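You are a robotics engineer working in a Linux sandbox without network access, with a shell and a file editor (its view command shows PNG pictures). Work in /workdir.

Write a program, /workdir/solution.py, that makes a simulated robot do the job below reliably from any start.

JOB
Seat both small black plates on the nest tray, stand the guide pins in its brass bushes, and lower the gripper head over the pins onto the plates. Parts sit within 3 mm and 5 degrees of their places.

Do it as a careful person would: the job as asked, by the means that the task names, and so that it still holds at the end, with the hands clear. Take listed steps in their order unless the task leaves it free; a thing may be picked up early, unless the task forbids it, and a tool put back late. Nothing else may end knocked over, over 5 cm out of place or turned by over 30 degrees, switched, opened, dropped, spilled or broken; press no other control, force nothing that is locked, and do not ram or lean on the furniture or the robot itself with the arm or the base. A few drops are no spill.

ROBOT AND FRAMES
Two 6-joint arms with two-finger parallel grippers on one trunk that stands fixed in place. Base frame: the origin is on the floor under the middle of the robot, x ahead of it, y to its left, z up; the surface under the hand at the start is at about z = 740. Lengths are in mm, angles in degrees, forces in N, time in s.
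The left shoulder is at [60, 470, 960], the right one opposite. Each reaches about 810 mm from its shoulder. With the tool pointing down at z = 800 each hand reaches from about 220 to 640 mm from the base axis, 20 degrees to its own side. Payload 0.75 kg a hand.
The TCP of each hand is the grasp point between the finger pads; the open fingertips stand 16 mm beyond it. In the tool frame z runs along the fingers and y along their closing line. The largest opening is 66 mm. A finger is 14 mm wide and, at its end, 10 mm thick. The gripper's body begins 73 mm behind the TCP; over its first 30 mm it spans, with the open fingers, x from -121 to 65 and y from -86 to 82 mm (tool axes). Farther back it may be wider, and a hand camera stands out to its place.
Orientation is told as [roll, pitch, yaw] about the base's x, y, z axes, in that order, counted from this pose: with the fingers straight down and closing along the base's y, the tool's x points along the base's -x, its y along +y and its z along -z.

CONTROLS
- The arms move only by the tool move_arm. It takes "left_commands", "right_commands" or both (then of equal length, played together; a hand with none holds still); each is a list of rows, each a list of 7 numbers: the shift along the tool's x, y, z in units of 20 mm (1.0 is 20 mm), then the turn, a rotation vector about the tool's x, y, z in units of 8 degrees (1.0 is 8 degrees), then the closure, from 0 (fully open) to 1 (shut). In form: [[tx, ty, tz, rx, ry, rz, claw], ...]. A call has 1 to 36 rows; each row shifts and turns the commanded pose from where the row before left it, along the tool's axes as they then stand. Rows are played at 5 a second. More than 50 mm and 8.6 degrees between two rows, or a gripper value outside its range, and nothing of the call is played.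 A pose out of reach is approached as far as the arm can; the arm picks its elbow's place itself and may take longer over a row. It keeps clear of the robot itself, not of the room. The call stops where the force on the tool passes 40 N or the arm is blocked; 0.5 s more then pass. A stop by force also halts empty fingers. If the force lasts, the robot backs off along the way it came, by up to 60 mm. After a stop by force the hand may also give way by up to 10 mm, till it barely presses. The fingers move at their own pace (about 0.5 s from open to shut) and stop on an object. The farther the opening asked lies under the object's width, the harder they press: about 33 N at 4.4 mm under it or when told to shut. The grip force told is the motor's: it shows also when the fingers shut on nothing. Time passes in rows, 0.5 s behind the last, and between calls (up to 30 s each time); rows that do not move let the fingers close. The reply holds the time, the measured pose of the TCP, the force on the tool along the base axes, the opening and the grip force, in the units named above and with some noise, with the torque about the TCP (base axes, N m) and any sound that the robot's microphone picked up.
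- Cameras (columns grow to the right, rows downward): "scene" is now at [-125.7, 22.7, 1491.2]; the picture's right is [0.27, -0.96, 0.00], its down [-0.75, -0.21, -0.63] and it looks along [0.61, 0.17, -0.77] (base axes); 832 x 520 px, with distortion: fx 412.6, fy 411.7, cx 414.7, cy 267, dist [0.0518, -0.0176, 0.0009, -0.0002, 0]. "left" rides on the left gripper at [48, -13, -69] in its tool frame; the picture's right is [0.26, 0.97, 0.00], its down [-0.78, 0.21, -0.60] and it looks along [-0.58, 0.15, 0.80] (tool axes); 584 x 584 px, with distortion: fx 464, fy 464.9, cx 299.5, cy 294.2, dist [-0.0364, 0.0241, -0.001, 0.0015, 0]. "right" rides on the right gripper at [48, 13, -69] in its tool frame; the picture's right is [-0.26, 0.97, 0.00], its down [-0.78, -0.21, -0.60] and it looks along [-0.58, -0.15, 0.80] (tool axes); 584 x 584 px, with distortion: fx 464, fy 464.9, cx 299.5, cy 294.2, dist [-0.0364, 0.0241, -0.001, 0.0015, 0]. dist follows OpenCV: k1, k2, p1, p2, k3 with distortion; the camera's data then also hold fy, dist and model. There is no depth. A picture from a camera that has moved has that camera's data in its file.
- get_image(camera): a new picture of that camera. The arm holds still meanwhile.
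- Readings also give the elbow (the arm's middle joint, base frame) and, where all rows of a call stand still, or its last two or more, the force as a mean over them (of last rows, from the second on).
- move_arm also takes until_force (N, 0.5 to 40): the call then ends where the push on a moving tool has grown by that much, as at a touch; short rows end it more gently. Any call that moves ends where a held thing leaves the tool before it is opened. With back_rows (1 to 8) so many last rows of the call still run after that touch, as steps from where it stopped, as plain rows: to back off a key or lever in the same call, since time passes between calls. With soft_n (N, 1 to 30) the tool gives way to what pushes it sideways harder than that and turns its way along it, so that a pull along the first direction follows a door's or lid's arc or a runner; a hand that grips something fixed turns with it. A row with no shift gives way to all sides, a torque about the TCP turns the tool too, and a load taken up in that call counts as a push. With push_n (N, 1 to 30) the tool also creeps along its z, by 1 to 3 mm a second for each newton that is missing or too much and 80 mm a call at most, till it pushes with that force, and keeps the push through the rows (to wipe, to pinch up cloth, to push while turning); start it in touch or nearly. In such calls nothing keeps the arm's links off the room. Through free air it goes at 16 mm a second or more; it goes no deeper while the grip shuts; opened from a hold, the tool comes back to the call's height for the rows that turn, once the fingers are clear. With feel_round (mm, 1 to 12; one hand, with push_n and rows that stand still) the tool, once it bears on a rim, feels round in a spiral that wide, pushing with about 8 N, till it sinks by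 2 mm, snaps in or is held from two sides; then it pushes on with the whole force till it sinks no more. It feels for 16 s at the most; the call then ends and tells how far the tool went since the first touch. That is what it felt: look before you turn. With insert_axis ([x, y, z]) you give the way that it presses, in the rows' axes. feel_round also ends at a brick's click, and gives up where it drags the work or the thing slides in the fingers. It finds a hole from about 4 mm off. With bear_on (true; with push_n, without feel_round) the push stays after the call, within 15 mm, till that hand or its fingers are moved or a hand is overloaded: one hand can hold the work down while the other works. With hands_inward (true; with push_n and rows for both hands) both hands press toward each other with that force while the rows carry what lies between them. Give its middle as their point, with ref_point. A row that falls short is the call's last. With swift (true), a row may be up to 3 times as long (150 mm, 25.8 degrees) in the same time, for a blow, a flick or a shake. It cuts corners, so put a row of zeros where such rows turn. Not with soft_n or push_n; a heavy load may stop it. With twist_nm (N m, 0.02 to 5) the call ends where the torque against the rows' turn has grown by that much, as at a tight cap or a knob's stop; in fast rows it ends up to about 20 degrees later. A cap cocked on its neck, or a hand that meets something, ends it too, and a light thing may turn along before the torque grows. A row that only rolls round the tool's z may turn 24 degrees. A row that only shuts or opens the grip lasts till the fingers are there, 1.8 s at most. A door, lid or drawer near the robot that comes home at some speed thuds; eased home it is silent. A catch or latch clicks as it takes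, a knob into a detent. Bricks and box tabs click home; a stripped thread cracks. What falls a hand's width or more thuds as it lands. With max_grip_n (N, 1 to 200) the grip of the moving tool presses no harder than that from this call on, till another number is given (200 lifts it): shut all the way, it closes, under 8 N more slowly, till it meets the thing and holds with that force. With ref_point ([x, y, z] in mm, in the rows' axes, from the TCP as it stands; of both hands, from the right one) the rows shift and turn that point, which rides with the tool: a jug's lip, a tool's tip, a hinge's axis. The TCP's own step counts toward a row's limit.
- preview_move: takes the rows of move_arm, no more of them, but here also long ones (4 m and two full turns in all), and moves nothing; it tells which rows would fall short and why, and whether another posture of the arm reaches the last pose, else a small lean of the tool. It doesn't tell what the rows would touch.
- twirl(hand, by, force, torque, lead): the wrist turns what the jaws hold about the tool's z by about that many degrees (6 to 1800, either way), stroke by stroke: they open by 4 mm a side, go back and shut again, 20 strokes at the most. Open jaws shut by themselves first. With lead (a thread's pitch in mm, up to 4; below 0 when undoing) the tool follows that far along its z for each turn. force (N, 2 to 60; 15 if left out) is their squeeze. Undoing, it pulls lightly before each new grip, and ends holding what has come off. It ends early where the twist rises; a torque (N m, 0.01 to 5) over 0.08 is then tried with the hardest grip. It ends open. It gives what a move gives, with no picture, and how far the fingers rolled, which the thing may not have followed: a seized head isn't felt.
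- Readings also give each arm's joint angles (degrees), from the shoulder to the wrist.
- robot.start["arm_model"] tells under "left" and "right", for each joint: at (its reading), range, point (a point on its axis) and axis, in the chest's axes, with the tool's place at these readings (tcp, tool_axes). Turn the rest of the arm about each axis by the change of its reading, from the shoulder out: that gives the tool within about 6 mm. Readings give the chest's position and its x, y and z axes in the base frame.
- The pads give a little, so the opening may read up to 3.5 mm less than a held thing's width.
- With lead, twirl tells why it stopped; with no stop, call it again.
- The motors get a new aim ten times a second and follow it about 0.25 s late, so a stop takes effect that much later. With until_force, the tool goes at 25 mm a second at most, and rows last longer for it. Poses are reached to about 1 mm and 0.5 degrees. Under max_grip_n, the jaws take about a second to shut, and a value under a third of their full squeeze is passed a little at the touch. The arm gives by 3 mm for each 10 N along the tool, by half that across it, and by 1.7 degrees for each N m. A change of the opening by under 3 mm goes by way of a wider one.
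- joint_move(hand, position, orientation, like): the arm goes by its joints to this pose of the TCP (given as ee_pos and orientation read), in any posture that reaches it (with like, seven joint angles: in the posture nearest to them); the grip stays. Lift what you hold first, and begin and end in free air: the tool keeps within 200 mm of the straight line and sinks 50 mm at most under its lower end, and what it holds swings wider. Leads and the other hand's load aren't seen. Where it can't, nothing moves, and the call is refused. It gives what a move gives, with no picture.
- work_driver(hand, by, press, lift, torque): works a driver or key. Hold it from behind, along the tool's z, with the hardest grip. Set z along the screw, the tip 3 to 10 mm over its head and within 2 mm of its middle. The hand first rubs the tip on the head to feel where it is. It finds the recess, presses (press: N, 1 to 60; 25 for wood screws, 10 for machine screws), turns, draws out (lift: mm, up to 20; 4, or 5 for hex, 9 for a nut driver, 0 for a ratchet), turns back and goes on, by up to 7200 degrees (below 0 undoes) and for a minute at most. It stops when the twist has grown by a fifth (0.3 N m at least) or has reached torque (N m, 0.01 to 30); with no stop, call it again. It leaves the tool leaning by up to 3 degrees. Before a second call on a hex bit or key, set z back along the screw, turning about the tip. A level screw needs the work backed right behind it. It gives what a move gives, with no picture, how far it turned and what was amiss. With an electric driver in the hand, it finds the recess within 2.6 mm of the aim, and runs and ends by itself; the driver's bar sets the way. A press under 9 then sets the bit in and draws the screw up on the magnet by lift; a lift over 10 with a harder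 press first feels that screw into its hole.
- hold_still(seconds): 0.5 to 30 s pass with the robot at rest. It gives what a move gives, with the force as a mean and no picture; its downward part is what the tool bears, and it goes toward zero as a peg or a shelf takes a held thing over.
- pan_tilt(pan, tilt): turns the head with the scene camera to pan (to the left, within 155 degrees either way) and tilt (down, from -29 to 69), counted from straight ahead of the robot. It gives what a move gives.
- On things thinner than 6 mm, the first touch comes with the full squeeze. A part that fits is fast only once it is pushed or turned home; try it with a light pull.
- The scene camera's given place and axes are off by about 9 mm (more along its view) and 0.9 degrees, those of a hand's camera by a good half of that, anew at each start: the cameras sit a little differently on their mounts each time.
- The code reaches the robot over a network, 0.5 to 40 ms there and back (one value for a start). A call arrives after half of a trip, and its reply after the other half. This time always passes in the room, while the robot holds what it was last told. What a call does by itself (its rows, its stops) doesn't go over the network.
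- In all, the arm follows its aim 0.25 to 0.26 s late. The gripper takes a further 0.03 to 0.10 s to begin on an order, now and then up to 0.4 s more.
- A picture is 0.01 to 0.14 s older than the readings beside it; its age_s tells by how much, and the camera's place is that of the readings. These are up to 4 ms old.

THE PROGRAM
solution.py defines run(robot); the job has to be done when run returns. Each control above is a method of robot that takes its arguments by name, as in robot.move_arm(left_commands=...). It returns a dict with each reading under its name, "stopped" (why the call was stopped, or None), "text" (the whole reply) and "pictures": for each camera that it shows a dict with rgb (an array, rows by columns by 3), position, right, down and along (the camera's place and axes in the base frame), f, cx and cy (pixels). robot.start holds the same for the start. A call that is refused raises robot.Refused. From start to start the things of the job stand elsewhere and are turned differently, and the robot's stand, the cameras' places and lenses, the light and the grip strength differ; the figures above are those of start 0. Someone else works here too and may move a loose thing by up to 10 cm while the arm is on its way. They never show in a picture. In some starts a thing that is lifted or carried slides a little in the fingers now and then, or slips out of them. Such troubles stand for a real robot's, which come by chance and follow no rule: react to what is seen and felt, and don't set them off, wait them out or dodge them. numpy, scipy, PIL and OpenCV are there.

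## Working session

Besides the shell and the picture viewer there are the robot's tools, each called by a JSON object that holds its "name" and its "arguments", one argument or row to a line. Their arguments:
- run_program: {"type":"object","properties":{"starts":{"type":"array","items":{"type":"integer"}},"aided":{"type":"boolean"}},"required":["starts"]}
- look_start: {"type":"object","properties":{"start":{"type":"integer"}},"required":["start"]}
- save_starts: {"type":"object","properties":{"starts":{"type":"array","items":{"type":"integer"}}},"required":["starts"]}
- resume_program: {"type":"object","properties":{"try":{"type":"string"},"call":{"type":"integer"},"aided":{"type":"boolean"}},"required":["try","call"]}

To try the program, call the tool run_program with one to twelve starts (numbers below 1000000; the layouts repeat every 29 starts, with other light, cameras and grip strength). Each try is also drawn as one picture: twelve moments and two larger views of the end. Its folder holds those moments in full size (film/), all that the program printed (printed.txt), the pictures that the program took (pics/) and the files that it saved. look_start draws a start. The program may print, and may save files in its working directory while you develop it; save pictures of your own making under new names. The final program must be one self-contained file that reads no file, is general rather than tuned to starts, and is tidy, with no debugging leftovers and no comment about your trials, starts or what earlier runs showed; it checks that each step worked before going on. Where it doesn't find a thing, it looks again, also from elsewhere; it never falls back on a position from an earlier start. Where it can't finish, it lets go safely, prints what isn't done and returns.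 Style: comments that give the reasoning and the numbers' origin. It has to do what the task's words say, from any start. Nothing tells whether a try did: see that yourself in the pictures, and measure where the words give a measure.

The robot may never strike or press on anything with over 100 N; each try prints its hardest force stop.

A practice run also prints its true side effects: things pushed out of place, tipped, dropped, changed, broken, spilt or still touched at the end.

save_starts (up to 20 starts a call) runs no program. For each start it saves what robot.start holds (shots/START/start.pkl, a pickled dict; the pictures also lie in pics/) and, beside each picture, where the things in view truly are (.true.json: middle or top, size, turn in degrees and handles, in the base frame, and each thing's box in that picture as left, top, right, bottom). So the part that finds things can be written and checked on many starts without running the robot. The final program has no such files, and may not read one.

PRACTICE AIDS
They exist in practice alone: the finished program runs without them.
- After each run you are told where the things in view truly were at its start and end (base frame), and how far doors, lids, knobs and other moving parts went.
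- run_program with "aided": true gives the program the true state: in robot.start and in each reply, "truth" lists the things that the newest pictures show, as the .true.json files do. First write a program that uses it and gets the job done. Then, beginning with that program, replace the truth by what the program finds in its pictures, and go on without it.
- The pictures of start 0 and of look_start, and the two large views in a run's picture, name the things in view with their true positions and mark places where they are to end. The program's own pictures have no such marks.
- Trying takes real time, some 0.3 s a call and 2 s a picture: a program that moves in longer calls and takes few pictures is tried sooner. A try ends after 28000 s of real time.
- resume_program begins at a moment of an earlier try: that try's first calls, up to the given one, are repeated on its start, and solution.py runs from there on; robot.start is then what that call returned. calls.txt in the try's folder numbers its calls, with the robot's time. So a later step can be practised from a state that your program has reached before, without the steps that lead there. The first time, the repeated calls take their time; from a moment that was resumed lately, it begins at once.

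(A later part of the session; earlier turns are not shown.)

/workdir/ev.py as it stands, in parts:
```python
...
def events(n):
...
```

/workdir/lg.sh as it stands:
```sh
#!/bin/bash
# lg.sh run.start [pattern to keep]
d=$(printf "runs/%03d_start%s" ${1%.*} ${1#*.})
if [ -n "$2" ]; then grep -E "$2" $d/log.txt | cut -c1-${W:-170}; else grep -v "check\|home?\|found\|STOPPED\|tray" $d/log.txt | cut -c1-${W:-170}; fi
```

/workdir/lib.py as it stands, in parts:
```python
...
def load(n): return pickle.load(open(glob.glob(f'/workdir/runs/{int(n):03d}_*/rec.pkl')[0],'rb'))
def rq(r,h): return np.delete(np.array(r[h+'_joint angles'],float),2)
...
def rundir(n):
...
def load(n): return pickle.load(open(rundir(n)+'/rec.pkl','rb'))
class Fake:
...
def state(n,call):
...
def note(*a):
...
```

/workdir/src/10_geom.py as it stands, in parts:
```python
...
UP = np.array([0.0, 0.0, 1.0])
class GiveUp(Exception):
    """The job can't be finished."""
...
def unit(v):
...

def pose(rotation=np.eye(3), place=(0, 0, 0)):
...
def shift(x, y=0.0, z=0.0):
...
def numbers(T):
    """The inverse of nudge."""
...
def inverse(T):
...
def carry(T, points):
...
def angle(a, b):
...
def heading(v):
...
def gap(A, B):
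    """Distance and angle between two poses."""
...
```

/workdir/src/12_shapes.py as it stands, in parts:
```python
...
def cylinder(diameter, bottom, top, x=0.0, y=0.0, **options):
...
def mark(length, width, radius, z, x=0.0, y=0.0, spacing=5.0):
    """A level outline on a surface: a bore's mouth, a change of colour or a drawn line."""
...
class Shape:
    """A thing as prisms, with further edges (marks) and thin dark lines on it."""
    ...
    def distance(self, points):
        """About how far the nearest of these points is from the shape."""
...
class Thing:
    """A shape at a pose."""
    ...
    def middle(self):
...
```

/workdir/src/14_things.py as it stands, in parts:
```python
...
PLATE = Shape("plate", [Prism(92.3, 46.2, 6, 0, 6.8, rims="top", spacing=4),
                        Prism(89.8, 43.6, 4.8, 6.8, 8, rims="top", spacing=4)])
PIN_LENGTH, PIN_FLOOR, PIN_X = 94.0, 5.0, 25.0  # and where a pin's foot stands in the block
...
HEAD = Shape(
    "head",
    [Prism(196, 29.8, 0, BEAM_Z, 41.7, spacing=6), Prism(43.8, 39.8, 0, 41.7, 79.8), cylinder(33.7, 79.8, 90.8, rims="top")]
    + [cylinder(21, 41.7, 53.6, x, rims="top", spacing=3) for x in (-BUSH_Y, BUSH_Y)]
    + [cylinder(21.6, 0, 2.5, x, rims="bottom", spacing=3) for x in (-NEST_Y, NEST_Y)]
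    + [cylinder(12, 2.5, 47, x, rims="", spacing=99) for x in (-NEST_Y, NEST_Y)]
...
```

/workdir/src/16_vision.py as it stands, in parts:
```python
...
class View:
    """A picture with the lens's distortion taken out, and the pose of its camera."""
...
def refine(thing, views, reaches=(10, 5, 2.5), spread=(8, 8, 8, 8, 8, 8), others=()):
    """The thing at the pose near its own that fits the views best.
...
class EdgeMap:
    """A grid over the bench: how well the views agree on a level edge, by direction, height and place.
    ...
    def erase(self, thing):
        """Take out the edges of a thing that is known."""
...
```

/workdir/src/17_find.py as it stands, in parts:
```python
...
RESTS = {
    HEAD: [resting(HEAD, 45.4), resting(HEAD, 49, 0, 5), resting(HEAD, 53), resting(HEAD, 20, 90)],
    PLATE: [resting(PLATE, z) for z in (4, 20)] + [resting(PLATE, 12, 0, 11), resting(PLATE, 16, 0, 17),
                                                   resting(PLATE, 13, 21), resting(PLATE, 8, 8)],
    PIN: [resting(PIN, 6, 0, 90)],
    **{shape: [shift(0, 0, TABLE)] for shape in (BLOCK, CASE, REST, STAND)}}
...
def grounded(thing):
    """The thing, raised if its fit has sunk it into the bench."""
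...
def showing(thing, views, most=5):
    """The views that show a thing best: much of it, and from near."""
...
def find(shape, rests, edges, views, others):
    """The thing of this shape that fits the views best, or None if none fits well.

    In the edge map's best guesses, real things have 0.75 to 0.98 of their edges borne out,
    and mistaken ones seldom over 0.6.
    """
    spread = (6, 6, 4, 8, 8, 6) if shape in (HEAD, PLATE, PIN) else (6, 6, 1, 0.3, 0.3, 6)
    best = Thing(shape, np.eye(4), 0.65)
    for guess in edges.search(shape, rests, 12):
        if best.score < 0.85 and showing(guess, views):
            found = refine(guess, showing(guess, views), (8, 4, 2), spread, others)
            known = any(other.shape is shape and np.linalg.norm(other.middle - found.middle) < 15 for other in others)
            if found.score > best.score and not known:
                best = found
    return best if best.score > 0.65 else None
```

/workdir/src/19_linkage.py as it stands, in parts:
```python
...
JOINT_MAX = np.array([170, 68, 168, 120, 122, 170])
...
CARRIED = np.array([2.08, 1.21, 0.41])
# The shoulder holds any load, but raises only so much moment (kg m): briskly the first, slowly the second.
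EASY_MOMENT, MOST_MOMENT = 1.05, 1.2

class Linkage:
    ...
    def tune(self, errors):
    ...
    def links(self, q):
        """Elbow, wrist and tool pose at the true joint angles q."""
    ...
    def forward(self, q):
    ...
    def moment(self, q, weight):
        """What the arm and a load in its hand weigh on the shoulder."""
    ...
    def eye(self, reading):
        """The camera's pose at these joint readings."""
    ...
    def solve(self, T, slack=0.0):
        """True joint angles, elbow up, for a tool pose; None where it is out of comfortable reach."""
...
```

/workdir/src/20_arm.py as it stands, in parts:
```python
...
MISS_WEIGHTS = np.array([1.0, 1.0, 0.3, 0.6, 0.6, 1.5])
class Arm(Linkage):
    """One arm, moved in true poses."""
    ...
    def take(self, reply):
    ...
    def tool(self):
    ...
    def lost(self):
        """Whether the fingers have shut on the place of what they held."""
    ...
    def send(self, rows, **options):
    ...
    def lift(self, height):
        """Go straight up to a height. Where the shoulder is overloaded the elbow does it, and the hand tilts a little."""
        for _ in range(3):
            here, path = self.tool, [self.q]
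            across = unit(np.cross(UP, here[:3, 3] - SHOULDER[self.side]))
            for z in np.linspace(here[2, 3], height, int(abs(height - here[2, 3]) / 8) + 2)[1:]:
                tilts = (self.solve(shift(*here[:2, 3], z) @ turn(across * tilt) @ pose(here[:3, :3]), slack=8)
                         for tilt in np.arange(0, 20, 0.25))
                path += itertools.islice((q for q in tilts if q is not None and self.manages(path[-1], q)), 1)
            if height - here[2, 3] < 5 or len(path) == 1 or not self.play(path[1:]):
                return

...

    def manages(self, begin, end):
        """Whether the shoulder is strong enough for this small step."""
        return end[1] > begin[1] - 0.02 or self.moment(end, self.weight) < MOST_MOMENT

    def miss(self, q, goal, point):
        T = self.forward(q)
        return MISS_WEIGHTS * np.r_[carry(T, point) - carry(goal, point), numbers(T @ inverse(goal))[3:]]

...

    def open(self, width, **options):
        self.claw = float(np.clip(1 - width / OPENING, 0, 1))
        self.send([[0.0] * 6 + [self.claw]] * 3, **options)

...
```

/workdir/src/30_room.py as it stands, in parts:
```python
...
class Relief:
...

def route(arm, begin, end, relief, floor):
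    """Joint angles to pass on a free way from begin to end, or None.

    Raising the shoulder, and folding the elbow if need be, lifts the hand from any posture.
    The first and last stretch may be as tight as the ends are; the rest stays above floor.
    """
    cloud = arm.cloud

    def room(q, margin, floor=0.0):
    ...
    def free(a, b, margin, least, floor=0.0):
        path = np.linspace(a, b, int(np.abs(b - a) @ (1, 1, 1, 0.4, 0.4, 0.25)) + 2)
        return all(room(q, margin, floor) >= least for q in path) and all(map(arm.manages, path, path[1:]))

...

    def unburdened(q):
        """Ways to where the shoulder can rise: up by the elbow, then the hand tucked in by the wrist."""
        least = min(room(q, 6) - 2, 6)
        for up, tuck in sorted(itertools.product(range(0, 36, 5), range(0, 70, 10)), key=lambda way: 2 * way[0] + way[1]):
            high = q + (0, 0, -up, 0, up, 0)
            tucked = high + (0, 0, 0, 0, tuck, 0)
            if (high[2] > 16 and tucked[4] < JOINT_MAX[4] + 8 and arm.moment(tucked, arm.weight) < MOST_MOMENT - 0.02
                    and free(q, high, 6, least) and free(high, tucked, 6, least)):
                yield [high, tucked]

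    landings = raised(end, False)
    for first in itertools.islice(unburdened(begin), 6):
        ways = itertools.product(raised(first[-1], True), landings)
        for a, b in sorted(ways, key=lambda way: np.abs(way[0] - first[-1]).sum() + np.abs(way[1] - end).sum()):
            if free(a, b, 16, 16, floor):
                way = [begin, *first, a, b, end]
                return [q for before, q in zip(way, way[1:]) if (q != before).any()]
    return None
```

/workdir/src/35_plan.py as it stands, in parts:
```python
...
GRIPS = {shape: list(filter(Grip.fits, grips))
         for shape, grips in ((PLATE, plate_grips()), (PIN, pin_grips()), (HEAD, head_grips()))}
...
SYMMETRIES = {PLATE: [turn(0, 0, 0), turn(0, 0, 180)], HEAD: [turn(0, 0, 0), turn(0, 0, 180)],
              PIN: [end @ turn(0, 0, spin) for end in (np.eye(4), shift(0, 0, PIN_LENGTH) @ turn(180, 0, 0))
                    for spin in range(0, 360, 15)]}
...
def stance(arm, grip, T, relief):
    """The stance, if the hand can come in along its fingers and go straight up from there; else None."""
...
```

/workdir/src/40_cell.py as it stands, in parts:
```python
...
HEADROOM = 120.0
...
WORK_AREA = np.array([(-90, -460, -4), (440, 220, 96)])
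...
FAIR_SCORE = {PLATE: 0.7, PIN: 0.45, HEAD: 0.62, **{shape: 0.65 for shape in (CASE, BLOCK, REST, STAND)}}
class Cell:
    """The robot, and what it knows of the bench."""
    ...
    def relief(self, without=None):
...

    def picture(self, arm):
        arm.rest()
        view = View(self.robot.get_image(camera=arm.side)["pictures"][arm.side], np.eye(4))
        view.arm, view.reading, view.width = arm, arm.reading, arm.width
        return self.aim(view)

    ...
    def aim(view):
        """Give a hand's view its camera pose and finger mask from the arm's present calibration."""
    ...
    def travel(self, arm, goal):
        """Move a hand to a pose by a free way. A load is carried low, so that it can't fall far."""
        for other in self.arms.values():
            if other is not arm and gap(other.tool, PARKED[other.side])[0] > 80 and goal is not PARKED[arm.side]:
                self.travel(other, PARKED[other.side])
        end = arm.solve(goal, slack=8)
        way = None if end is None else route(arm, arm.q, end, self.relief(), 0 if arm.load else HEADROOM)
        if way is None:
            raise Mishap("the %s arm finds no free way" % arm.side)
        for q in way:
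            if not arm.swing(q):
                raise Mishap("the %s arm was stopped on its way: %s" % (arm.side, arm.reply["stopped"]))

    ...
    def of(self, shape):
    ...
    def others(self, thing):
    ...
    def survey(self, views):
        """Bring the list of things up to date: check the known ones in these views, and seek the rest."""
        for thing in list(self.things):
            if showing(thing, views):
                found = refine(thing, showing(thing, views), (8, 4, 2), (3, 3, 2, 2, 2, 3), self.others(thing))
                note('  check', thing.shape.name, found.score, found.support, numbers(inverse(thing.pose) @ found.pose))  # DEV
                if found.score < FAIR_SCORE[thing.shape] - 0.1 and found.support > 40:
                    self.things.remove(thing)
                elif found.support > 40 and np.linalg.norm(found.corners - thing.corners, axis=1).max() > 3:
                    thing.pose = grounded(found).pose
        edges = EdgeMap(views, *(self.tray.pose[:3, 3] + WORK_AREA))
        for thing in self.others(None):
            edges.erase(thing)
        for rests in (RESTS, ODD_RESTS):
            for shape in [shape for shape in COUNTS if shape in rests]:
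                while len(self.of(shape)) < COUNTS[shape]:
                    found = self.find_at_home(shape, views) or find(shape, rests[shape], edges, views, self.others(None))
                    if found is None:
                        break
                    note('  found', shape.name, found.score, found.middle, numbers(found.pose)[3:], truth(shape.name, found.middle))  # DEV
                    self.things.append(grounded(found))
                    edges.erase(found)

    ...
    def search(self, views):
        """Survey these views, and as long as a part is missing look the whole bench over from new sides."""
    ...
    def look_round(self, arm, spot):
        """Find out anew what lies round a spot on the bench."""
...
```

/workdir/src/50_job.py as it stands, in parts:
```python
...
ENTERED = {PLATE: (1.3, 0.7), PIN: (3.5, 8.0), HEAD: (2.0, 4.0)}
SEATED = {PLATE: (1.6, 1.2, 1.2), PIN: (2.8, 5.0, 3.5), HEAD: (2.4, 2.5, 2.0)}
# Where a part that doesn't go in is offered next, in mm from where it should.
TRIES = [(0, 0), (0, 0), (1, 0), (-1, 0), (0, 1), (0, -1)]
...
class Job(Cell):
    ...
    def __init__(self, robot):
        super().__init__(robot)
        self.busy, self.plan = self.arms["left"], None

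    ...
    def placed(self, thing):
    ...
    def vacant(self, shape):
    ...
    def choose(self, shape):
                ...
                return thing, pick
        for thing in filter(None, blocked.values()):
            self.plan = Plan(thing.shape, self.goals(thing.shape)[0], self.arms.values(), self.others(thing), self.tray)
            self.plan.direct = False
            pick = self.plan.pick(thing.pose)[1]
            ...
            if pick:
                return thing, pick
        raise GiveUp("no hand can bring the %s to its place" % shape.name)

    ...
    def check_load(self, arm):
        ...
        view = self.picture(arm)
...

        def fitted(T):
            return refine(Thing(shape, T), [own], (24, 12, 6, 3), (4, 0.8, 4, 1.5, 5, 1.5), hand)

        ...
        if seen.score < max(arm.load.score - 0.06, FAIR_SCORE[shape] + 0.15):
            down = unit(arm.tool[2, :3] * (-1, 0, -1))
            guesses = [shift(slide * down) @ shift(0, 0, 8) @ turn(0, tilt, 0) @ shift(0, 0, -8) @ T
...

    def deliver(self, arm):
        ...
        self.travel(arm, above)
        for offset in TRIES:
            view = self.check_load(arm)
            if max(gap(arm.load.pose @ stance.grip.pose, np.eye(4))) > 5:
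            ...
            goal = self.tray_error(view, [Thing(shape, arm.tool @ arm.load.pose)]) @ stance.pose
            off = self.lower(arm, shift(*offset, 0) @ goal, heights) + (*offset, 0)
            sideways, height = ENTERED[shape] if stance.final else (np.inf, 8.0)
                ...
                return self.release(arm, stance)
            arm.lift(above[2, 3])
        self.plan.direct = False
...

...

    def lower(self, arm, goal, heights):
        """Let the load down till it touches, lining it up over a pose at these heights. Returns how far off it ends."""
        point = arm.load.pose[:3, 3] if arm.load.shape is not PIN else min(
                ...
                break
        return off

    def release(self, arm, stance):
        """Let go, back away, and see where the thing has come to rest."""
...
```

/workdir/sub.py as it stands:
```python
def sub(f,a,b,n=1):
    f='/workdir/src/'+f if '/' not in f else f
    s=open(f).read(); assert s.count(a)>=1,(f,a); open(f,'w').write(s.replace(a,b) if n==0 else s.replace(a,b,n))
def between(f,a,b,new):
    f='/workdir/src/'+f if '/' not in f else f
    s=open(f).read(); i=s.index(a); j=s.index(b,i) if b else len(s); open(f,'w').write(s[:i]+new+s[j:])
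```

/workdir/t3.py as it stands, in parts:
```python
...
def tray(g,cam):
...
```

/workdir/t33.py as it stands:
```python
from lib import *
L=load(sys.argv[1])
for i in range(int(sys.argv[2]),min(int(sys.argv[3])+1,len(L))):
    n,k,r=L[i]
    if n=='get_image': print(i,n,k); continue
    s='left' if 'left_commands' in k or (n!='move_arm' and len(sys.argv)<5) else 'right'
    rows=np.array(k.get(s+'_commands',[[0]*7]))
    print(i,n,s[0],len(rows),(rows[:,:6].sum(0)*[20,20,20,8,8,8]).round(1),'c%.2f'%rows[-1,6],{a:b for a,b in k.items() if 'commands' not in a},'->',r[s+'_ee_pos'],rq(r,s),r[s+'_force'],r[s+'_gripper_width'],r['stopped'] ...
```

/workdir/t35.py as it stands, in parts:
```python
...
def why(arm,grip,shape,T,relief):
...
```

View /workdir/v/a.png

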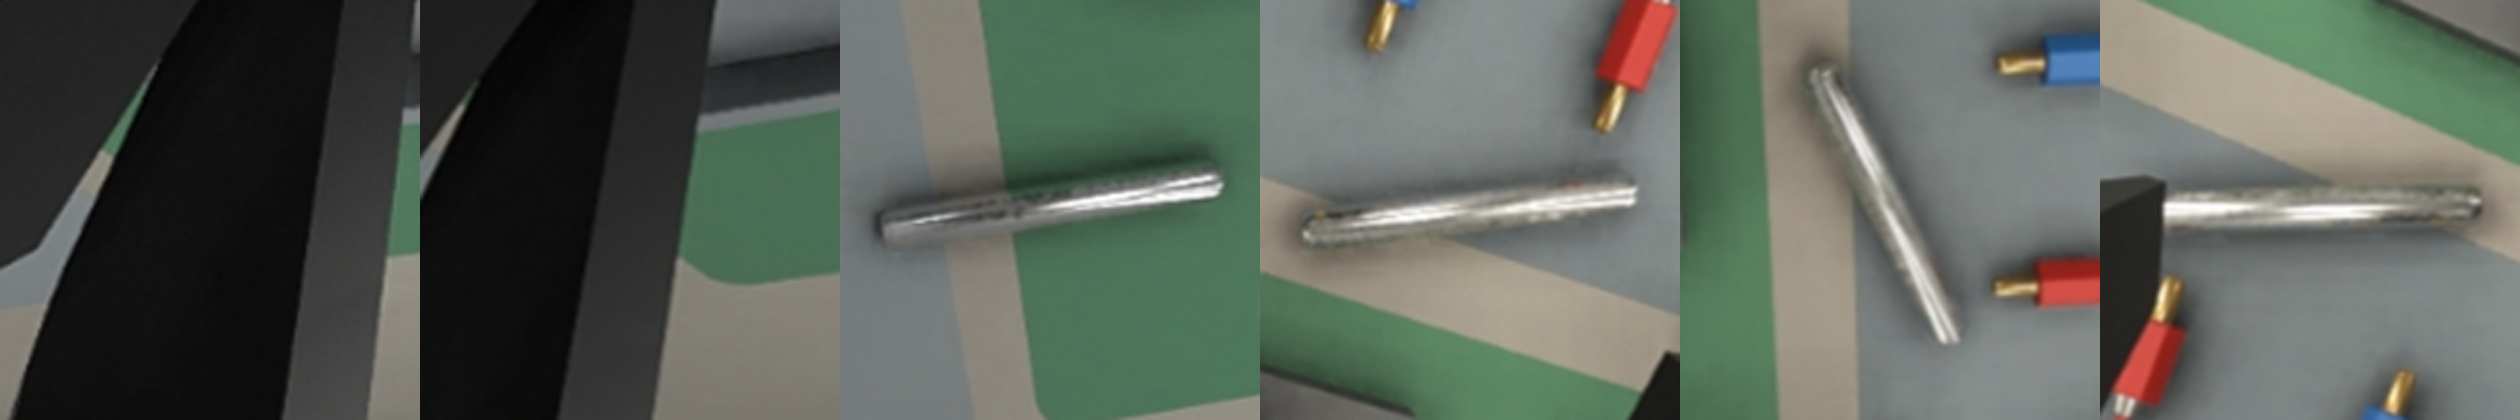

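```bash
cd /workdir && cat > t45.py <<'E'
# true slides in the hand between consecutive held pictures
from ev import *
for n in sys.argv[1:]:
    L=load(n); cell=Cell(Fake(L[0][2])); tp,A=pickle.load(open(rundir(n)+'/cal.pkl','rb'))
    for s,a in cell.arms.items(): a.tune(A[s])
    tt=np.array([t for t in L[0][2]['truth'] if t['name']=='nest tray'][0]['centre']); d=np.r_[tp[:2,3]-tt[:2],0]; prev=None
    for tag,call,v,th in events(n):
        if tag=='hover': prev=None
        if tag!='held': continue
        arm=cell.arms[L[call][1]['camera']]; tool=arm.forward(rq(L[call-1][2],arm.side)+arm.offsets); t=th[0]
        c=[x for x in L[call][2]['truth'] if t.shape.name in x['name'] and x['name']!='pin block']
        if not c: continue
        c=min(c,key=lambda x:np.linalg.norm(x['centre']+d-carry(tool,t.middle))); m=carry(inverse(tool),c['centre']+d)
        tilt=angle((tool@t.pose)[:3,2],UP); err=m-t.middle
        if prev is not None and np.linalg.norm(m-prev)>2.8 or np.linalg.norm(err)>3 or abs(tilt-c['tilt'])>3: print(n,call,t.shape.name,'true slid',None if prev is None else (m-prev).round(1),'est err',err.round(1),'tilt',round(tilt),c['tilt'],'down',(-tool[2,:3]).round(1))
        prev=m
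E
python t45.py 23.1 23.2 23.3 23.5 24.0 24.6 24.8 24.11 24.12 | cut -c1-150; W=150 ./lg.sh 24.8 | tail -32
```

```text
23.1 232 head true slid [ 0.4 -0.4  4.6] est err [ 1.1 -0.4  0.1] tilt 1 2 down [ 0.7 -0.   0.7]
23.3 94 plate true slid [ 2.6 -1.5  1.4] est err [ 0.  -0.6  0.3] tilt 9 9 down [ 0.6 -0.   0.8]
23.3 154 plate true slid [-0.2 -0.1  4.2] est err [ 0.2 -0.3 -0.1] tilt 0 0 down [0. 0. 1.]
23.3 241 head true slid [-2.1  1.1  1.8] est err [ 1.4 -0.3 -0.8] tilt 2 2 down [-0.7 -0.   0.7]
23.5 132 plate true slid None est err [-2.9  0.9 -0. ] tilt 1 0 down [ 0.2 -0.   1. ]
23.5 154 pin true slid None est err [ 1.4 -0.4 -2.8] tilt 5 0 down [-0. -0.  1.]
23.5 157 pin true slid [-0.8  0.8 -0.6] est err [ 0.9  0.2 -2.8] tilt 1 4 down [-0.1  0.   1. ]
23.5 204 head true slid None est err [ 1.8 -3.7 -0.2] tilt 14 14 down [-0.7  0.2  0.7]
23.5 210 head true slid [-1.5  3.6 -0.1] est err [ 0.4 -0.  -0.1] tilt 0 1 down [-0.8  0.   0.6]
24.6 217 pin true slid None est err [ -4.2   0.5 -15.2] tilt 3 1 down [ 0.2 -0.   1. ]
24.6 221 pin true slid [-0.6 -0.5 -0.1] est err [ -5.2   0.  -15.4] tilt 1 4 down [0.1 0.  1. ]
24.8 195 plate true slid [-3.5 -0.4  4.6] est err [-0.4  0.  -0.1] tilt 1 0 down [-0.2  0.   1. ]
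24.8 276 pin true slid [ 3.   0.6 -0.8] est err [0.3 0.1 1.5] tilt 0 1 down [-0.  0.  1.]
24.11 278 pin true slid [ 3.   0.4 -0.5] est err [ 0.7  0.8 -0.8] tilt 1 1 down [ 0. -0.  1.]
24.11 307 head true slid [-3.6 -1.4  1.6] est err [-0.2 -1.   0.9] tilt 3 3 down [0.8 0.  0.6]
24.12 183 pin true slid None est err [-1.1  0.2 -7. ] tilt 1 1 down [ 0. -0.  1.]
24.12 186 pin true slid [ 1.2  0.4 -1.3] est err [ 3.9  0.6 -8.5] tilt 2 0 down [ 0. -0.  1.]
24.12 195 pin true slid [ 0.1 -0.6  0.3] est err [  2.9   0.3 -15.8] tilt 1 1 down [0. 0. 1.]
24.12 197 pin true slid [ 0.5 -0.4  0.3] est err [  3.3  -0.1 -15.6] tilt 1 1 down [0. 0. 1.]
24.12 200 pin true slid [-0.9  1.1  0.7] est err [  2.1   1.1 -14.9] tilt 1 1 down [0. 0. 1.]
[253] near [ 0.1 -0.1 25.4 -0.1 -0.  -0.1] [ 2.2 -0.2  2.1]
[254] down [-0.8 -0.   1.2  0.1 -0.  -0.1] [0.7 0.3 6.6]
[255] down [-1.  -0.3  1.2  0.1  0.  -0.2] [-0.5  0.2  4.9]
[259] after 0.85 60 [0.2 0.1 0.2] tilt 0.28 True ([365.0, 274.0, 801.0], 75.0, 0)
[259] PLAN pin 0 0.00 ('left', 12, 1, 28)
[263] hover pin 0.75 60 moved [-0.2 -0.7  0.3] ([312.0, 36.0, 792.0], -115.0, 0)
[266] down [-0.8  1.1 -3.   0.1 -0.1 -0. ] [ 1.9 -2.   1.2]
[268] hover pin 0.79 57 moved [0.7 0.3 0.2] ([312.0, 36.0, 792.0], -115.0, 0)
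[269] shut 11.20 [-1.3  0.5 -3.2] [-0.3  1.7  2.3]
[273] held 0.67 0.67 41 w 11.20 [ 0.  -0.1 -0.4 -0.  -0.4  0. ] [312.2  39.2 839.6] ([311.0, 37.0, 838.0], -115.0, 0)
[273] PUT True 0.00 29.20 [  0.5 -84.   60.5]
[276] held 0.87 0.87 41 w 11.20 [ 0.4 -0.2 -0.7 -0.3 -0.5 -0. ] [364.5 109.2 851.5] ([365.0, 106.0, 850.0], 75.0, 1)
[278] near [ 0.4  0.2 24.8 -0.   0.2 -0.2] [-1.3  1.8  0.3]
[279] down [-0.1 -0.1  0.9 -0.1  0.  -0.1] [-0.2  1.5  1.6]
[280] down [-0.7 -0.6  0.9 -0.1  0.  -0.2] [0.7 0.4 4.6]
[284] after 0.86 60 [ 0.4 -0.   0.8] tilt 0.13 True ([365.0, 106.0, 801.0], 75.0, 0)
[284] PLAN head 0 6.91 ('left', 44, 30, 60)
[289] hover head 0.80 228 moved [-0.5 -0.4 -0.8] ([686.0, 208.0, 785.0], -102.0, 0)
[293] down [ 0.7  1.2  0.5  0.2  0.  -0.1] [-8.1  3.3  0.4]
[295] hover head 0.70 134 moved [0.6 0.9 0.5] ([686.0, 208.0, 785.0], -102.0, 0)
[296] shut 43.70 [0.1 0.4 0. ] [-8.1  3.5  0. ]
[300] held 0.73 0.78 127 w 43.70 [ 0.3  0.1  0.1 -0.1  0.  -0. ] [678.2 216.1 828.9] ([680.0, 211.0, 830.0], -102.0, 6)
[300] PUT True 0.00 61.70 [-0.  -0.  81.4]
[303] MISHAP the left arm was stopped on its way: stopped in row 11 (left hand): the force on the tool passed its limit at 40 N (the readings are from
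[308] held 0.80 0.80 133 w 43.90 [-0.7  0.4  0.3  0.5  0.9  0.3] [523.3 274.7 829.1] ([525.0, 270.0, 830.0], -100.0, 48)
[308] PUT True 0.00 61.90 [-0.  -0.  81.4]
[313] held 0.77 0.77 134 w 43.90 [ 0.6 -0.4 -0.2 -0.5 -0.8 -0.2] [363.6 195.3 893.1] ([364.0, 192.0, 893.0], -89.0, 1)
[315] near [ 0.2 -0.4 40.2 -0.2 -0.  -0. ] [-0.1 -0.2 -1. ]
[316] down [-0.8  0.5  4.8  0.3  0.2 -0.4] [ 0.3 -1.2 -1.9]
[322] near [ 0.1 -0.1  5.9 -0.   0.1 -0.1] [-0.7  0.8 -7.1]
[323] down [ 1.9  0.3  0.4  0.2 -0.5 -0.3] [-0.3  1.8  3.7]
[327] after 0.79 220 [1.5 0.8 0.3] tilt 0.21 True ([366.0, 191.0, 821.0], -90.0, 0)
```

```bash
cd /workdir && python t33.py 24.8 296 312 | cut -c1-230; cat > t46.py <<'E'
from lib import *
job=state('24.8',300); L=load('24.8'); arm=job.arms['left']
for c in(298,301,302,303,304,306,309,310):
    q=rq(L[c][2],'left')+arm.offsets; e,w,T=arm.links(q); print(c,q,'moment %.2f'%arm.moment(q,.44),e,w,T[:3,3])
E
python t46.py
```

```text
296 move_arm l 3 [0. 0. 0. 0. 0. 0.] c1.00 {} -> [684.2, 211.7, 813.6] [24.  58.7 46.3 -6.9 45.6 17. ] [-8.1, 3.5, 0.0] 43.7 
297 move_arm l 7 [-17.2  -0.4 -33.5  -0.4   3.7   0.5] c1.00 {} -> [682.0, 211.6, 844.1] [23.9 60.4 36.  -5.3 58.7 14.8] [-9.3, 4.7, -3.2] 43.7 
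298 move_arm l 4 [ -6.5  -0.4 -14.4  -0.1   0.8   0.2] c1.00 {} -> [679.1, 210.6, 858.8] [23.9 60.3 32.9 -4.6 62.7 13.7] [-8.7, 4.0, -4.7] 43.7 
299 hold_still l 1 [0 0 0 0 0 0] c0.00 {'seconds': 0.5} -> [679.2, 210.6, 858.9] [23.9 60.3 32.9 -4.6 62.7 13.7] [-8.4, 4.1, -4.6] 43.7 
300 get_image {'camera': 'left'}
301 move_arm l 4 [-11.2  -0.  -23.7  -0.2  -0.   -0.4] c1.00 {} -> [681.3, 211.9, 888.4] [23.8 61.1 25.7 -4.6 68.8 13.8] [3.3, -1.6, -2.7] 43.7 
302 move_arm l 9 [132.7  29.2 -17.7  -9.2  38.3   0.5] c1.00 {} -> [550.0, 267.9, 850.8] [ 24.1  61.2  31.1  -4.7 105.9  13.8] [14.8, -6.6, -8.3] 43.9 
303 move_arm l 36 [ 22.4 -31.4 -27.3  -4.9 -12.   -8.9] c1.00 {} -> [541.5, 259.9, 831.8] [ 26.   61.2  35.3  -6.5 102.2  17.7] [4.7, -2.6, -3.4] 43.9 stopped in row 11 (left hand): the force on the tool passed its limit at 40 N (
304 hold_still l 1 [0 0 0 0 0 0] c0.00 {'seconds': 0.5} -> [541.4, 260.0, 831.6] [ 26.   61.2  35.4  -6.5 102.2  17.7] [4.0, -3.0, -2.9] 43.9 
305 move_arm l 4 [  5.    6.1 -28.1   0.3  -1.1  -0. ] c1.00 {} -> [542.0, 262.5, 842.3] [ 25.8  61.1  33.4  -6.5 104.9  17.3] [0.9, -0.2, -6.5] 43.9 
306 move_arm l 2 [ 2.1  1.9 -7.3 -0.  -0.   0. ] c1.00 {} -> [542.2, 262.5, 849.4] [ 25.8  61.   32.2  -6.5 106.3  17.1] [1.6, -0.6, -5.9] 43.9 
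307 hold_still l 1 [0 0 0 0 0 0] c0.00 {'seconds': 0.5} -> [542.4, 262.4, 849.9] [ 25.8  61.   32.2  -6.5 106.3  17.1] [2.6, -1.0, -6.5] 43.9 
308 get_image {'camera': 'left'}
309 move_arm l 36 [ 24.6 -27.1 -25.5  -4.3 -11.8  -8.6] c1.00 {} -> [521.0, 230.6, 875.3] [ 32.6  47.2  53.1 -13.3  90.9  32.3] [8.2, -6.7, -5.3] 43.9 
310 move_arm l 36 [ 35.6 -14.8 -30.7   0.9 -12.9  -5.8] c1.00 {} -> [481.1, 207.6, 899.5] [ 39.7  33.2  74.7 -20.6  75.4  48.3] [5.8, -4.2, -4.2] 43.9 
311 move_arm l 7 [109.7  -0.7 -63.   17.6 -16.9  -5.1] c1.00 {} -> [359.5, 193.6, 919.7] [ 54.2   5.3 117.  -35.2  44.7  79.2] [2.7, -4.2, -5.3] 43.9 
312 hold_still l 1 [0 0 0 0 0 0] c0.00 {'seconds': 0.5} -> [359.5, 193.7, 919.7] [ 54.2   5.3 117.  -35.2  44.7  79.2] [2.4, -4.6, -4.5] 43.9 
298 [23.96 60.41 32.95 -6.3  63.09 13.15] moment 1.29 [ 323.27  351.41 1056.36] [ 596.97  229.82 1039.  ] [678.14 215.51 857.1 ]
301 [23.86 61.21 25.75 -6.3  69.19 13.25] moment 1.30 [ 324.68  351.35 1052.3 ] [ 598.63  230.15 1068.43] [680.97 216.51 887.  ]
302 [ 24.16  61.31  31.15  -6.4  106.29  13.25] moment 1.18 [ 324.2   349.89 1051.79] [ 597.7   227.24 1039.13] [548.19 273.25 851.21]
303 [ 26.06  61.31  35.35  -8.2  102.59  17.15] moment 1.17 [ 320.1   341.12 1051.77] [ 587.83  210.27 1017.17] [541.37 264.33 830.63]
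304 [ 26.06  61.31  35.45  -8.2  102.59  17.15] moment 1.17 [ 320.1   341.12 1051.77] [ 587.78  210.3  1016.65] [541.02 264.5  830.22]
306 [ 25.86  61.11  32.25  -8.2  106.69  16.55] moment 1.17 [ 320.25  342.17 1052.79] [ 589.78  211.58 1035.4 ] [540.43 266.21 849.77]
309 [ 32.66  47.31  53.15 -15.    91.29  31.75] moment 1.11 [ 277.61  328.33 1119.61] [ 526.06  169.21 1065.27] [521.01 234.26 876.53]
310 [ 39.76  33.31  74.75 -22.3   75.79  47.75] moment 1.00 [ 222.83  331.76 1177.99] [ 442.22  149.48 1085.04] [482.61 211.92 899.7 ]
```

```bash
cd /workdir && cat > t47.py <<'E'
from t35 import *
job=state(sys.argv[1],int(sys.argv[2])); S=SHAPES[sys.argv[3]]
for t in job.of(S):
    if job.placed(t): continue
    print(t.middle,t.pose[:3,2],t.pose[:3,0],'tray',job.tray.middle); R=job.relief(t)
    for arm in job.arms.values():
        print(arm.side,'pick',dict(Counter(why(arm,g,S,t.pose@m,R) for g in GRIPS[S] for m in SYMMETRIES[S])))
        for goal in job.vacant(S): print('   put',dict(Counter(why(arm,g,S,goal@m,R) for g in GRIPS[S] for m in SYMMETRIES[S])))
E
python t47.py 24.7 268 pin
```

```text
{'plate': 377, 'pin': 29, 'head': 175}
[554.83  96.93 746.14] [-1.    0.02 -0.  ] [ 0. -0. -1.] tray [308.85  42.5  756.96]
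left pick {'flat': 1104, 'body12': 77, 'reach0': 207, 'fingers12': 2, 'reach2': 2}
   put {'ok12': 432, 'reach0': 95, 'flat': 744, 'body12': 104, 'reach1': 17}
right pick {'flat': 1104, 'reach0': 288}
   put {'reach0': 523, 'flat': 744, 'reach2': 12, 'ok12': 62, 'body12': 49, 'reach3': 2}
```

```bash
cd /workdir && cat > /tmp/e.py <<'E'
from sub import *
between('14_things.py','PIN = Shape(','BLOCK = Shape','''# Both ends taper over 3 mm. They tell where along its axis the pin is, so they get many points.
PIN = Shape("pin", [cylinder(12, 3.2, PIN_LENGTH - 3.2, spacing=3), cylinder(8.4, 0, PIN_LENGTH, rims="", spacing=199)],
            marks=[mark(8.4, 8.4, 4.2, z, spacing=1.5) for z in (0, PIN_LENGTH)])
''')
E
python /tmp/e.py; ./lg.sh 24.7 "^\[238\]" ; cat >> lib.py <<'E'
def views_between(n,job,a,b):
    L=load(n); V=[]
    for c in range(a,b+1):
        name,k,r=L[c]
        if name=='get_image' and k['camera']!='scene':
            cam=k['camera']; v=View(r['pictures'][cam],np.eye(4)); v.arm=job.arms[cam]; v.reading=rq(L[c-1][2],cam); v.width=L[c-1][2][cam+'_gripper_width']; V.append(job.aim(v))
    return V
E
cat > t48.py <<'E'
from lib import *
for n,a,b,c in(('24.7',225,238,(359,202)),):
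    job=state(n,b); V=views_between(n,job,a,b); job.things=[t for t in job.things if not(t.shape is PIN and t.middle[2]<760)]
    edges = EdgeMap(V, *(job.tray.pose[:3, 3] + WORK_AREA))
    for t in job.others(None): edges.erase(t)
    for g in edges.search(PIN,RESTS[PIN],12):
        if showing(g,V):
            f=refine(g,showing(g,V),(8,4,2),(6,6,4,8,8,6),job.others(None)); print(g.middle,round(heading(g.pose[:3,2])),'%.2f'%g.score,len(showing(g,V)),'->',f.middle,'%.2f'%f.score,f.support)
E
python t48.py
```

```text
[238]   check head 0.91 420 [ 0.8 -0.5 -0.8 -0.  -0.1 -0.1]
[238]   check pin block 0.95 97 [-0.7  0.2 -1.  -0.1 -0.4 -0.2]
[238]   check rest 0.96 198 [-0.4  1.6 -0.8  0.2 -0.1  0. ]
[238]   check stand 0.93 127 [-1.5  1.2 -1.8  0.2  0.3 -0.5]
[238]   check pin 0.79 38 [-0.8 -0.2  0.  -0.   0.4 -0. ]
[238]   check plate 0.93 343 [-0.3 -0.2 -1.8  1.6  0.   0. ]
[238]   check plate 0.92 148 [-0.8 -0.8 -1.3  1.2  0.6 -0.5]
[238]   home? pin 0.23 180 [309.1 126.1 800.7]
[238]   home? pin 0.15 60 [308.7 -41.6 800.5]
[238]   home? pin 0.09 40 [ 308.6 -120.3  792.2]
[238]   found pin 0.68 [554.8  96.9 746.1] [-127.1    1.1  126.5] ([365.0, 200.0, 746.0], -66.0, 90)
[238] PLAN pin 0 inf None
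[238] PLAN pin 1 0.00 ('right', 12, 1, 28)
[482.85 173.5  746.  ] -74 0.27 3 -> [479.37 172.35 745.22] 0.01 70
[554.85 -30.5  746.  ] -179 0.25 2 -> [549.88 -28.9  744.09] 0.14 46
[353.85 206.5  746.  ] 29 0.23 3 -> [353.66 204.98 746.85] 0.64 302
[494.85 131.5  746.  ] -4 0.22 2 -> [498.7  129.6  746.31] 0.28 64
[500.85  77.5  746.  ] -92 0.20 1 -> [499.7   77.54 745.59] 0.00 0
[452.85 167.5  746.  ] -74 0.20 3 -> [457.64 165.88 748.07] 0.63 44
[446.85 146.5  746.  ] 99 0.19 3 -> [446.25 146.1  747.5 ] 0.47 189
[497.85  89.5  746.  ] -92 0.19 1 -> [497.85  89.5  746.  ] 0.00 0
[482.85  77.5  746.  ] 93 0.19 2 -> [482.85  77.5  746.  ] 0.00 0
[554.85 101.5  746.  ] 175 0.19 1 -> [554.85 101.5  746.  ] 0.00 0
[398.85 197.5  746.  ] 6 0.19 3 -> [402.69 198.59 743.93] 0.58 278
[ 332.85 -153.5   746.  ] 0 0.18 1 -> [ 332.56 -151.4   744.84] 0.80 20
```

```bash
cd /workdir && cat > /tmp/e.py <<'E'
from sub import *
# --- shoulder strength
sub('19_linkage.py','''# The shoulder holds any load, but raises only so much moment (kg m): briskly the first, slowly the second.
EASY_MOMENT, MOST_MOMENT = 1.05, 1.2''','''# The shoulder holds any load, but raises only so much moment (kg m): briskly, surely if slowly, and at best.
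EASY_MOMENT, SURE_MOMENT, MOST_MOMENT = 1.05, 1.12, 1.2''')
between('20_arm.py','    def manages(','    def miss(','''    def manages(self, begin, end, moment=SURE_MOMENT):
        """Whether the shoulder is strong enough for this small step."""
        return end[1] > begin[1] - 0.02 or self.moment(end, self.weight) < moment

''')
sub('30_room.py','def route(arm, begin, end, relief, floor):','def route(arm, begin, end, relief, floor, moment):')
sub('30_room.py','''        return all(room(q, margin, floor) >= least for q in path) and all(map(arm.manages, path, path[1:]))''','''        return (all(arm.manages(*step, moment) for step in zip(path, path[1:]))
                and all(room(q, margin, floor) >= least for q in path))''')
between('30_room.py','    def unburdened(q):','    landings =','''    def unburdened(q):
        """Ways to where the shoulder can rise: up by the elbow, then the hand tucked in by the wrist and the elbow."""
        least = min(room(q, 6) - 2, 6)
        ways = itertools.product(range(0, 36, 5), range(0, 80, 8), range(0, 25, 6))
        for up, tuck, fold in sorted(ways, key=lambda way: np.dot(way, (2, 1, 2))):
            high = q + (0, 0, -up, 0, up, 0)
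            tucked = high + (0, 0, fold, 0, tuck, 0)
            if (high[2] > 16 and tucked[4] < JOINT_MAX[4] + 6 and arm.moment(tucked, arm.weight) < moment - 0.01
                    and free(q, high, 6, least) and free(high, tucked, 6, least) and (not tuck or room(tucked, 16) > 25)):
                yield [high, tucked]

''')
sub('40_cell.py','''        end = arm.solve(goal, slack=8)
        way = None if end is None else route(arm, arm.q, end, self.relief(), 0 if arm.load else HEADROOM)
        if way is None:''','''        end, relief, floor = arm.solve(goal, slack=8), self.relief(), 0 if arm.load else HEADROOM
        way = end is not None and (route(arm, arm.q, end, relief, floor, SURE_MOMENT)
                                   or route(arm, arm.q, end, relief, floor, MOST_MOMENT))
        if not way:''')
sub('30_room.py','''if (q != before).any()]''','''if (q != before).any()] or [end]''')
# --- survey: keep a known pose unless another is clearly better
between('40_cell.py','        for thing in list(self.things):','        edges = EdgeMap(views, *(self','''        for thing in list(self.things):
            best = showing(thing, views)
            if best:
                there = refine(thing, best, (3, 2), (1, 1, 1, 0.7, 0.7, 1), self.others(thing))
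                near = refine(thing, best, (8, 4, 2), (3, 3, 2, 2, 2, 3), self.others(thing))
                note('  check', thing.shape.name, there.score, near.score, near.support, numbers(inverse(thing.pose) @ near.pose))  # DEV
                if near.support > 40 and max(there.score, near.score) < FAIR_SCORE[thing.shape] - 0.1:
                    self.things.remove(thing)
                elif near.support > 40 and near.score > there.score + 0.15:
                    thing.pose = grounded(near).pose
''')
between('17_find.py','''            known = any(other.shape is shape''','''    return best if best.score''','''            sunk = min(other.shape.distance(carry(inverse(other.pose), found.cloud)) for other in others) < -5
            known = any(other.shape is shape and np.linalg.norm(other.middle - found.middle) < 8 for other in others)
            if found.score > best.score and found.support > 80 and not sunk and not known:
                best = found
''')
# --- job
between('50_job.py','# Where a part that doesn','TOUCH =','''# How far round a part that has landed on a rim feels for its place.
FEEL = {PLATE: 4.0, PIN: 9.0, HEAD: 5.0}
''')
between('50_job.py','''        def fitted(T):''','''            down = unit(''','''        # A pin's edges are too faint to overrule the pose that it was gripped in, so only slight changes are followed.
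        def fitted(T):
            spread = (2, 0.5, 3, 1, 2, 1) if shape is PIN else (4, 0.8, 4, 1.5, 5, 1.5)
            return refine(Thing(shape, T), [own], (24, 12, 6, 3), spread, hand)

        seen = fitted(arm.load.pose)
        first = seen.score  # DEV
        if seen.score < (0.4 if shape is PIN else max(arm.load.score - 0.06, FAIR_SCORE[shape] + 0.1)):
''')
sub('50_job.py','''        for offset in TRIES:
''','''        for _ in range(3):
''')
between('50_job.py','''            off = self.lower(arm, shift(*offset''','''            arm.lift(above''','''            if self.lower(arm, goal, heights, stance.final):
                return self.release(arm, stance)
''')
sub('50_job.py','''    def lower(self, arm, goal, heights):
        """Let the load down till it touches, lining it up over a pose at these heights. Returns how far off it ends."""''','''    def lower(self, arm, goal, heights, final):
        """Let the load down onto a pose, lining it up at these heights. Returns whether it has got there."""''')
sub('50_job.py','''                break
        return off
''','''                break
        sideways, height = ENTERED[arm.load.shape] if final else (np.inf, 8.0)
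        if final and off[2] > height and not arm.lost():
            arm.feel(FEEL[arm.load.shape])
            off, sideways = carry(arm.tool, point) - carry(tool, point), sideways + FEEL[arm.load.shape] / 2
            note('FELT', arm.miss(arm.q, tool, point) / MISS_WEIGHTS, arm.force)  # DEV
        return np.linalg.norm(off[:2]) < sideways and off[2] < height
''')
sub('20_arm.py','''    def open(''','''    def feel(self, radius):
        """Press the load down lightly and feel round for its hole."""
        self.send([[0.0] * 6 + [self.claw]] * 3, push_n=5, feel_round=radius, insert_axis=(-self.tool[2, :3]).tolist())
        self.wound = np.zeros(6)

    def open(''')
sub('50_job.py','''        raise GiveUp("no hand can bring the %s to its place" % shape.name)''','''        for thing in loose:  # it may have been seen wrongly, so seek it anew
            self.things.remove(thing)
            self.look_round(self.nearest_arm(thing.middle), thing.middle)
        self.stuck += 1
        raise (GiveUp if self.stuck > 2 else Mishap)("no hand can bring the %s to its place" % shape.name)''')
sub('50_job.py','''self.busy, self.plan = self.arms["left"], None''','''self.busy, self.plan, self.stuck = self.arms["left"], None, 0''')
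sub('40_cell.py','''    def picture(''','''    def nearest_arm(self, spot):
        return self.arms["left" if spot[1] > 0 else "right"]

    def picture(''')
E
python /tmp/e.py && cat > exp_drop.py <<'E'


# ---- DEV: let go of things on the way now and then
DROPS={'plate':0.35,'pin':0.9,'head':0.4}
_swing=Arm.swing; _rng=[]; _seen=[]; _left={'plate':1,'pin':2,'head':1}
def swing(self,q,step=40.0):
    if not _rng: _rng.append(np.random.default_rng(int(abs(self.robot.start['left_ee_pos'][0])*10)+SEED))
    r=_rng[0]
    if self.load and _left[self.load.shape.name] and gap(self.tool,self.forward(q))[0]>60 and not any(h==self.holding for h in _seen[-1:]):
        _seen.append(self.holding)
        if r.random()<DROPS[self.load.shape.name]:
            _left[self.load.shape.name]-=1
            _swing(self,self.q+(q-self.q)*r.uniform(.1,.9)); note('DROP',self.load.shape.name,carry(self.tool,self.load.middle))
            self.open(min(self.width+8,66)); self.open(0); self.reply['stopped']='dropped'; return False
    return _swing(self,q,step)
Arm.swing=swing
SEED=0
E
./build.sh exp_drop.py && python - <<'E'
from lib import *
import time
job=state('24.8',300); L=load('24.8'); arm=job.arms['left']; arm.take(L[299][2]); H=job.of(HEAD)[0]; job.things.remove(H)
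arm.load=Thing(HEAD,inverse(arm.forward(rq(L[296][2],'left')+arm.offsets))@H.pose)
t=time.time(); w=route(arm,arm.q,rq(L[312][2],'left')+arm.offsets,job.relief(),0,SURE_MOMENT); print(time.time()-t)
for q in w: print(q,arm.moment(q,.44),arm.forward(q)[:3,3])
E
```

```text
0.6121768951416016
[23.96 60.41 17.95 -6.3  78.09 13.15] 1.2843703804812794 [673.36 219.55 935.29]
[ 23.96  60.41  35.95  -6.3  126.09  13.15] 1.1095052063570519 [480.11 301.46 876.9 ]
[ 54.26   5.41 117.05 -36.9   45.09  78.65] 0.6890780029789076 [360.22 194.98 921.13]
```

```bash
cd /workdir && ls && wc -l src/*.py && cat build.sh && cat exp_drop.py
```

```text
T5.pkl
T5b.pkl
__pycache__
ba.pkl
base.py
build.sh
cal8.pkl
crop.py
dev.py
ev.py
exp_band.py
exp_close.py
exp_data.py
exp_drop.py
exp_feel.py
exp_fine.py
exp_first.py
exp_hand.py
exp_lift.py
exp_noise.py
exp_survey.py
exp_touch.py
fitshape.py
grid.py
kin.py
lg.sh
lib.py
mont.py
pics
pv.py
resume_tail.py
rs.sh
runs
shots
show.py
sight.pkl
solution.py
src
start0
sub.py
t1.py
t10.py
t11.py
t12.py
t13.py
t14.py
t15.py
t16.py
t17.py
t18.py
t19.py
t2.py
t20.py
t21.py
t22.py
t23.py
t24.py
t25.py
t26.py
t27.py
t28.py
t29.py
t3.py
t30.py
t31.py
t32.py
t33.py
t34.py
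t35.py
t36.py
t37.py
t38.py
t39.py
t4.py
t40.py
t41.py
t42.py
t43.py
t44.py
t45.py
t46.py
t47.py
t48.py
t5.py
t6.py
t7.py
t8.py
t9.py
top.py
truth.pkl
v
vis0.py
   94 src/10_geom.py
  137 src/12_shapes.py
   42 src/14_things.py
  233 src/16_vision.py
   53 src/17_find.py
   49 src/18_hand.py
   72 src/19_linkage.py
  173 src/20_arm.py
  105 src/30_room.py
  201 src/35_plan.py
  242 src/40_cell.py
  319 src/50_job.py
   38 src/dev_rec.py
 1758 total
#!/bin/bash
# build.sh [extra files]  -> solution.py with dev tail
cat src/[0-9]*.py "$@" src/dev_rec.py > solution.py


# ---- DEV: let go of things on the way now and then
DROPS={'plate':0.35,'pin':0.9,'head':0.4}
_swing=Arm.swing; _rng=[]; _seen=[]; _left={'plate':1,'pin':2,'head':1}
def swing(self,q,step=40.0):
    if not _rng: _rng.append(np.random.default_rng(int(abs(self.robot.start['left_ee_pos'][0])*10)+SEED))
    r=_rng[0]
    if self.load and _left[self.load.shape.name] and gap(self.tool,self.forward(q))[0]>60 and not any(h==self.holding for h in _seen[-1:]):
        _seen.append(self.holding)
        if r.random()<DROPS[self.load.shape.name]:
            _left[self.load.shape.name]-=1
            _swing(self,self.q+(q-self.q)*r.uniform(.1,.9)); note('DROP',self.load.shape.name,carry(self.tool,self.load.middle))
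            self.open(min(self.width+8,66)); self.open(0); self.reply['stopped']='dropped'; return False
    return _swing(self,q,step)
Arm.swing=swing
SEED=0
```

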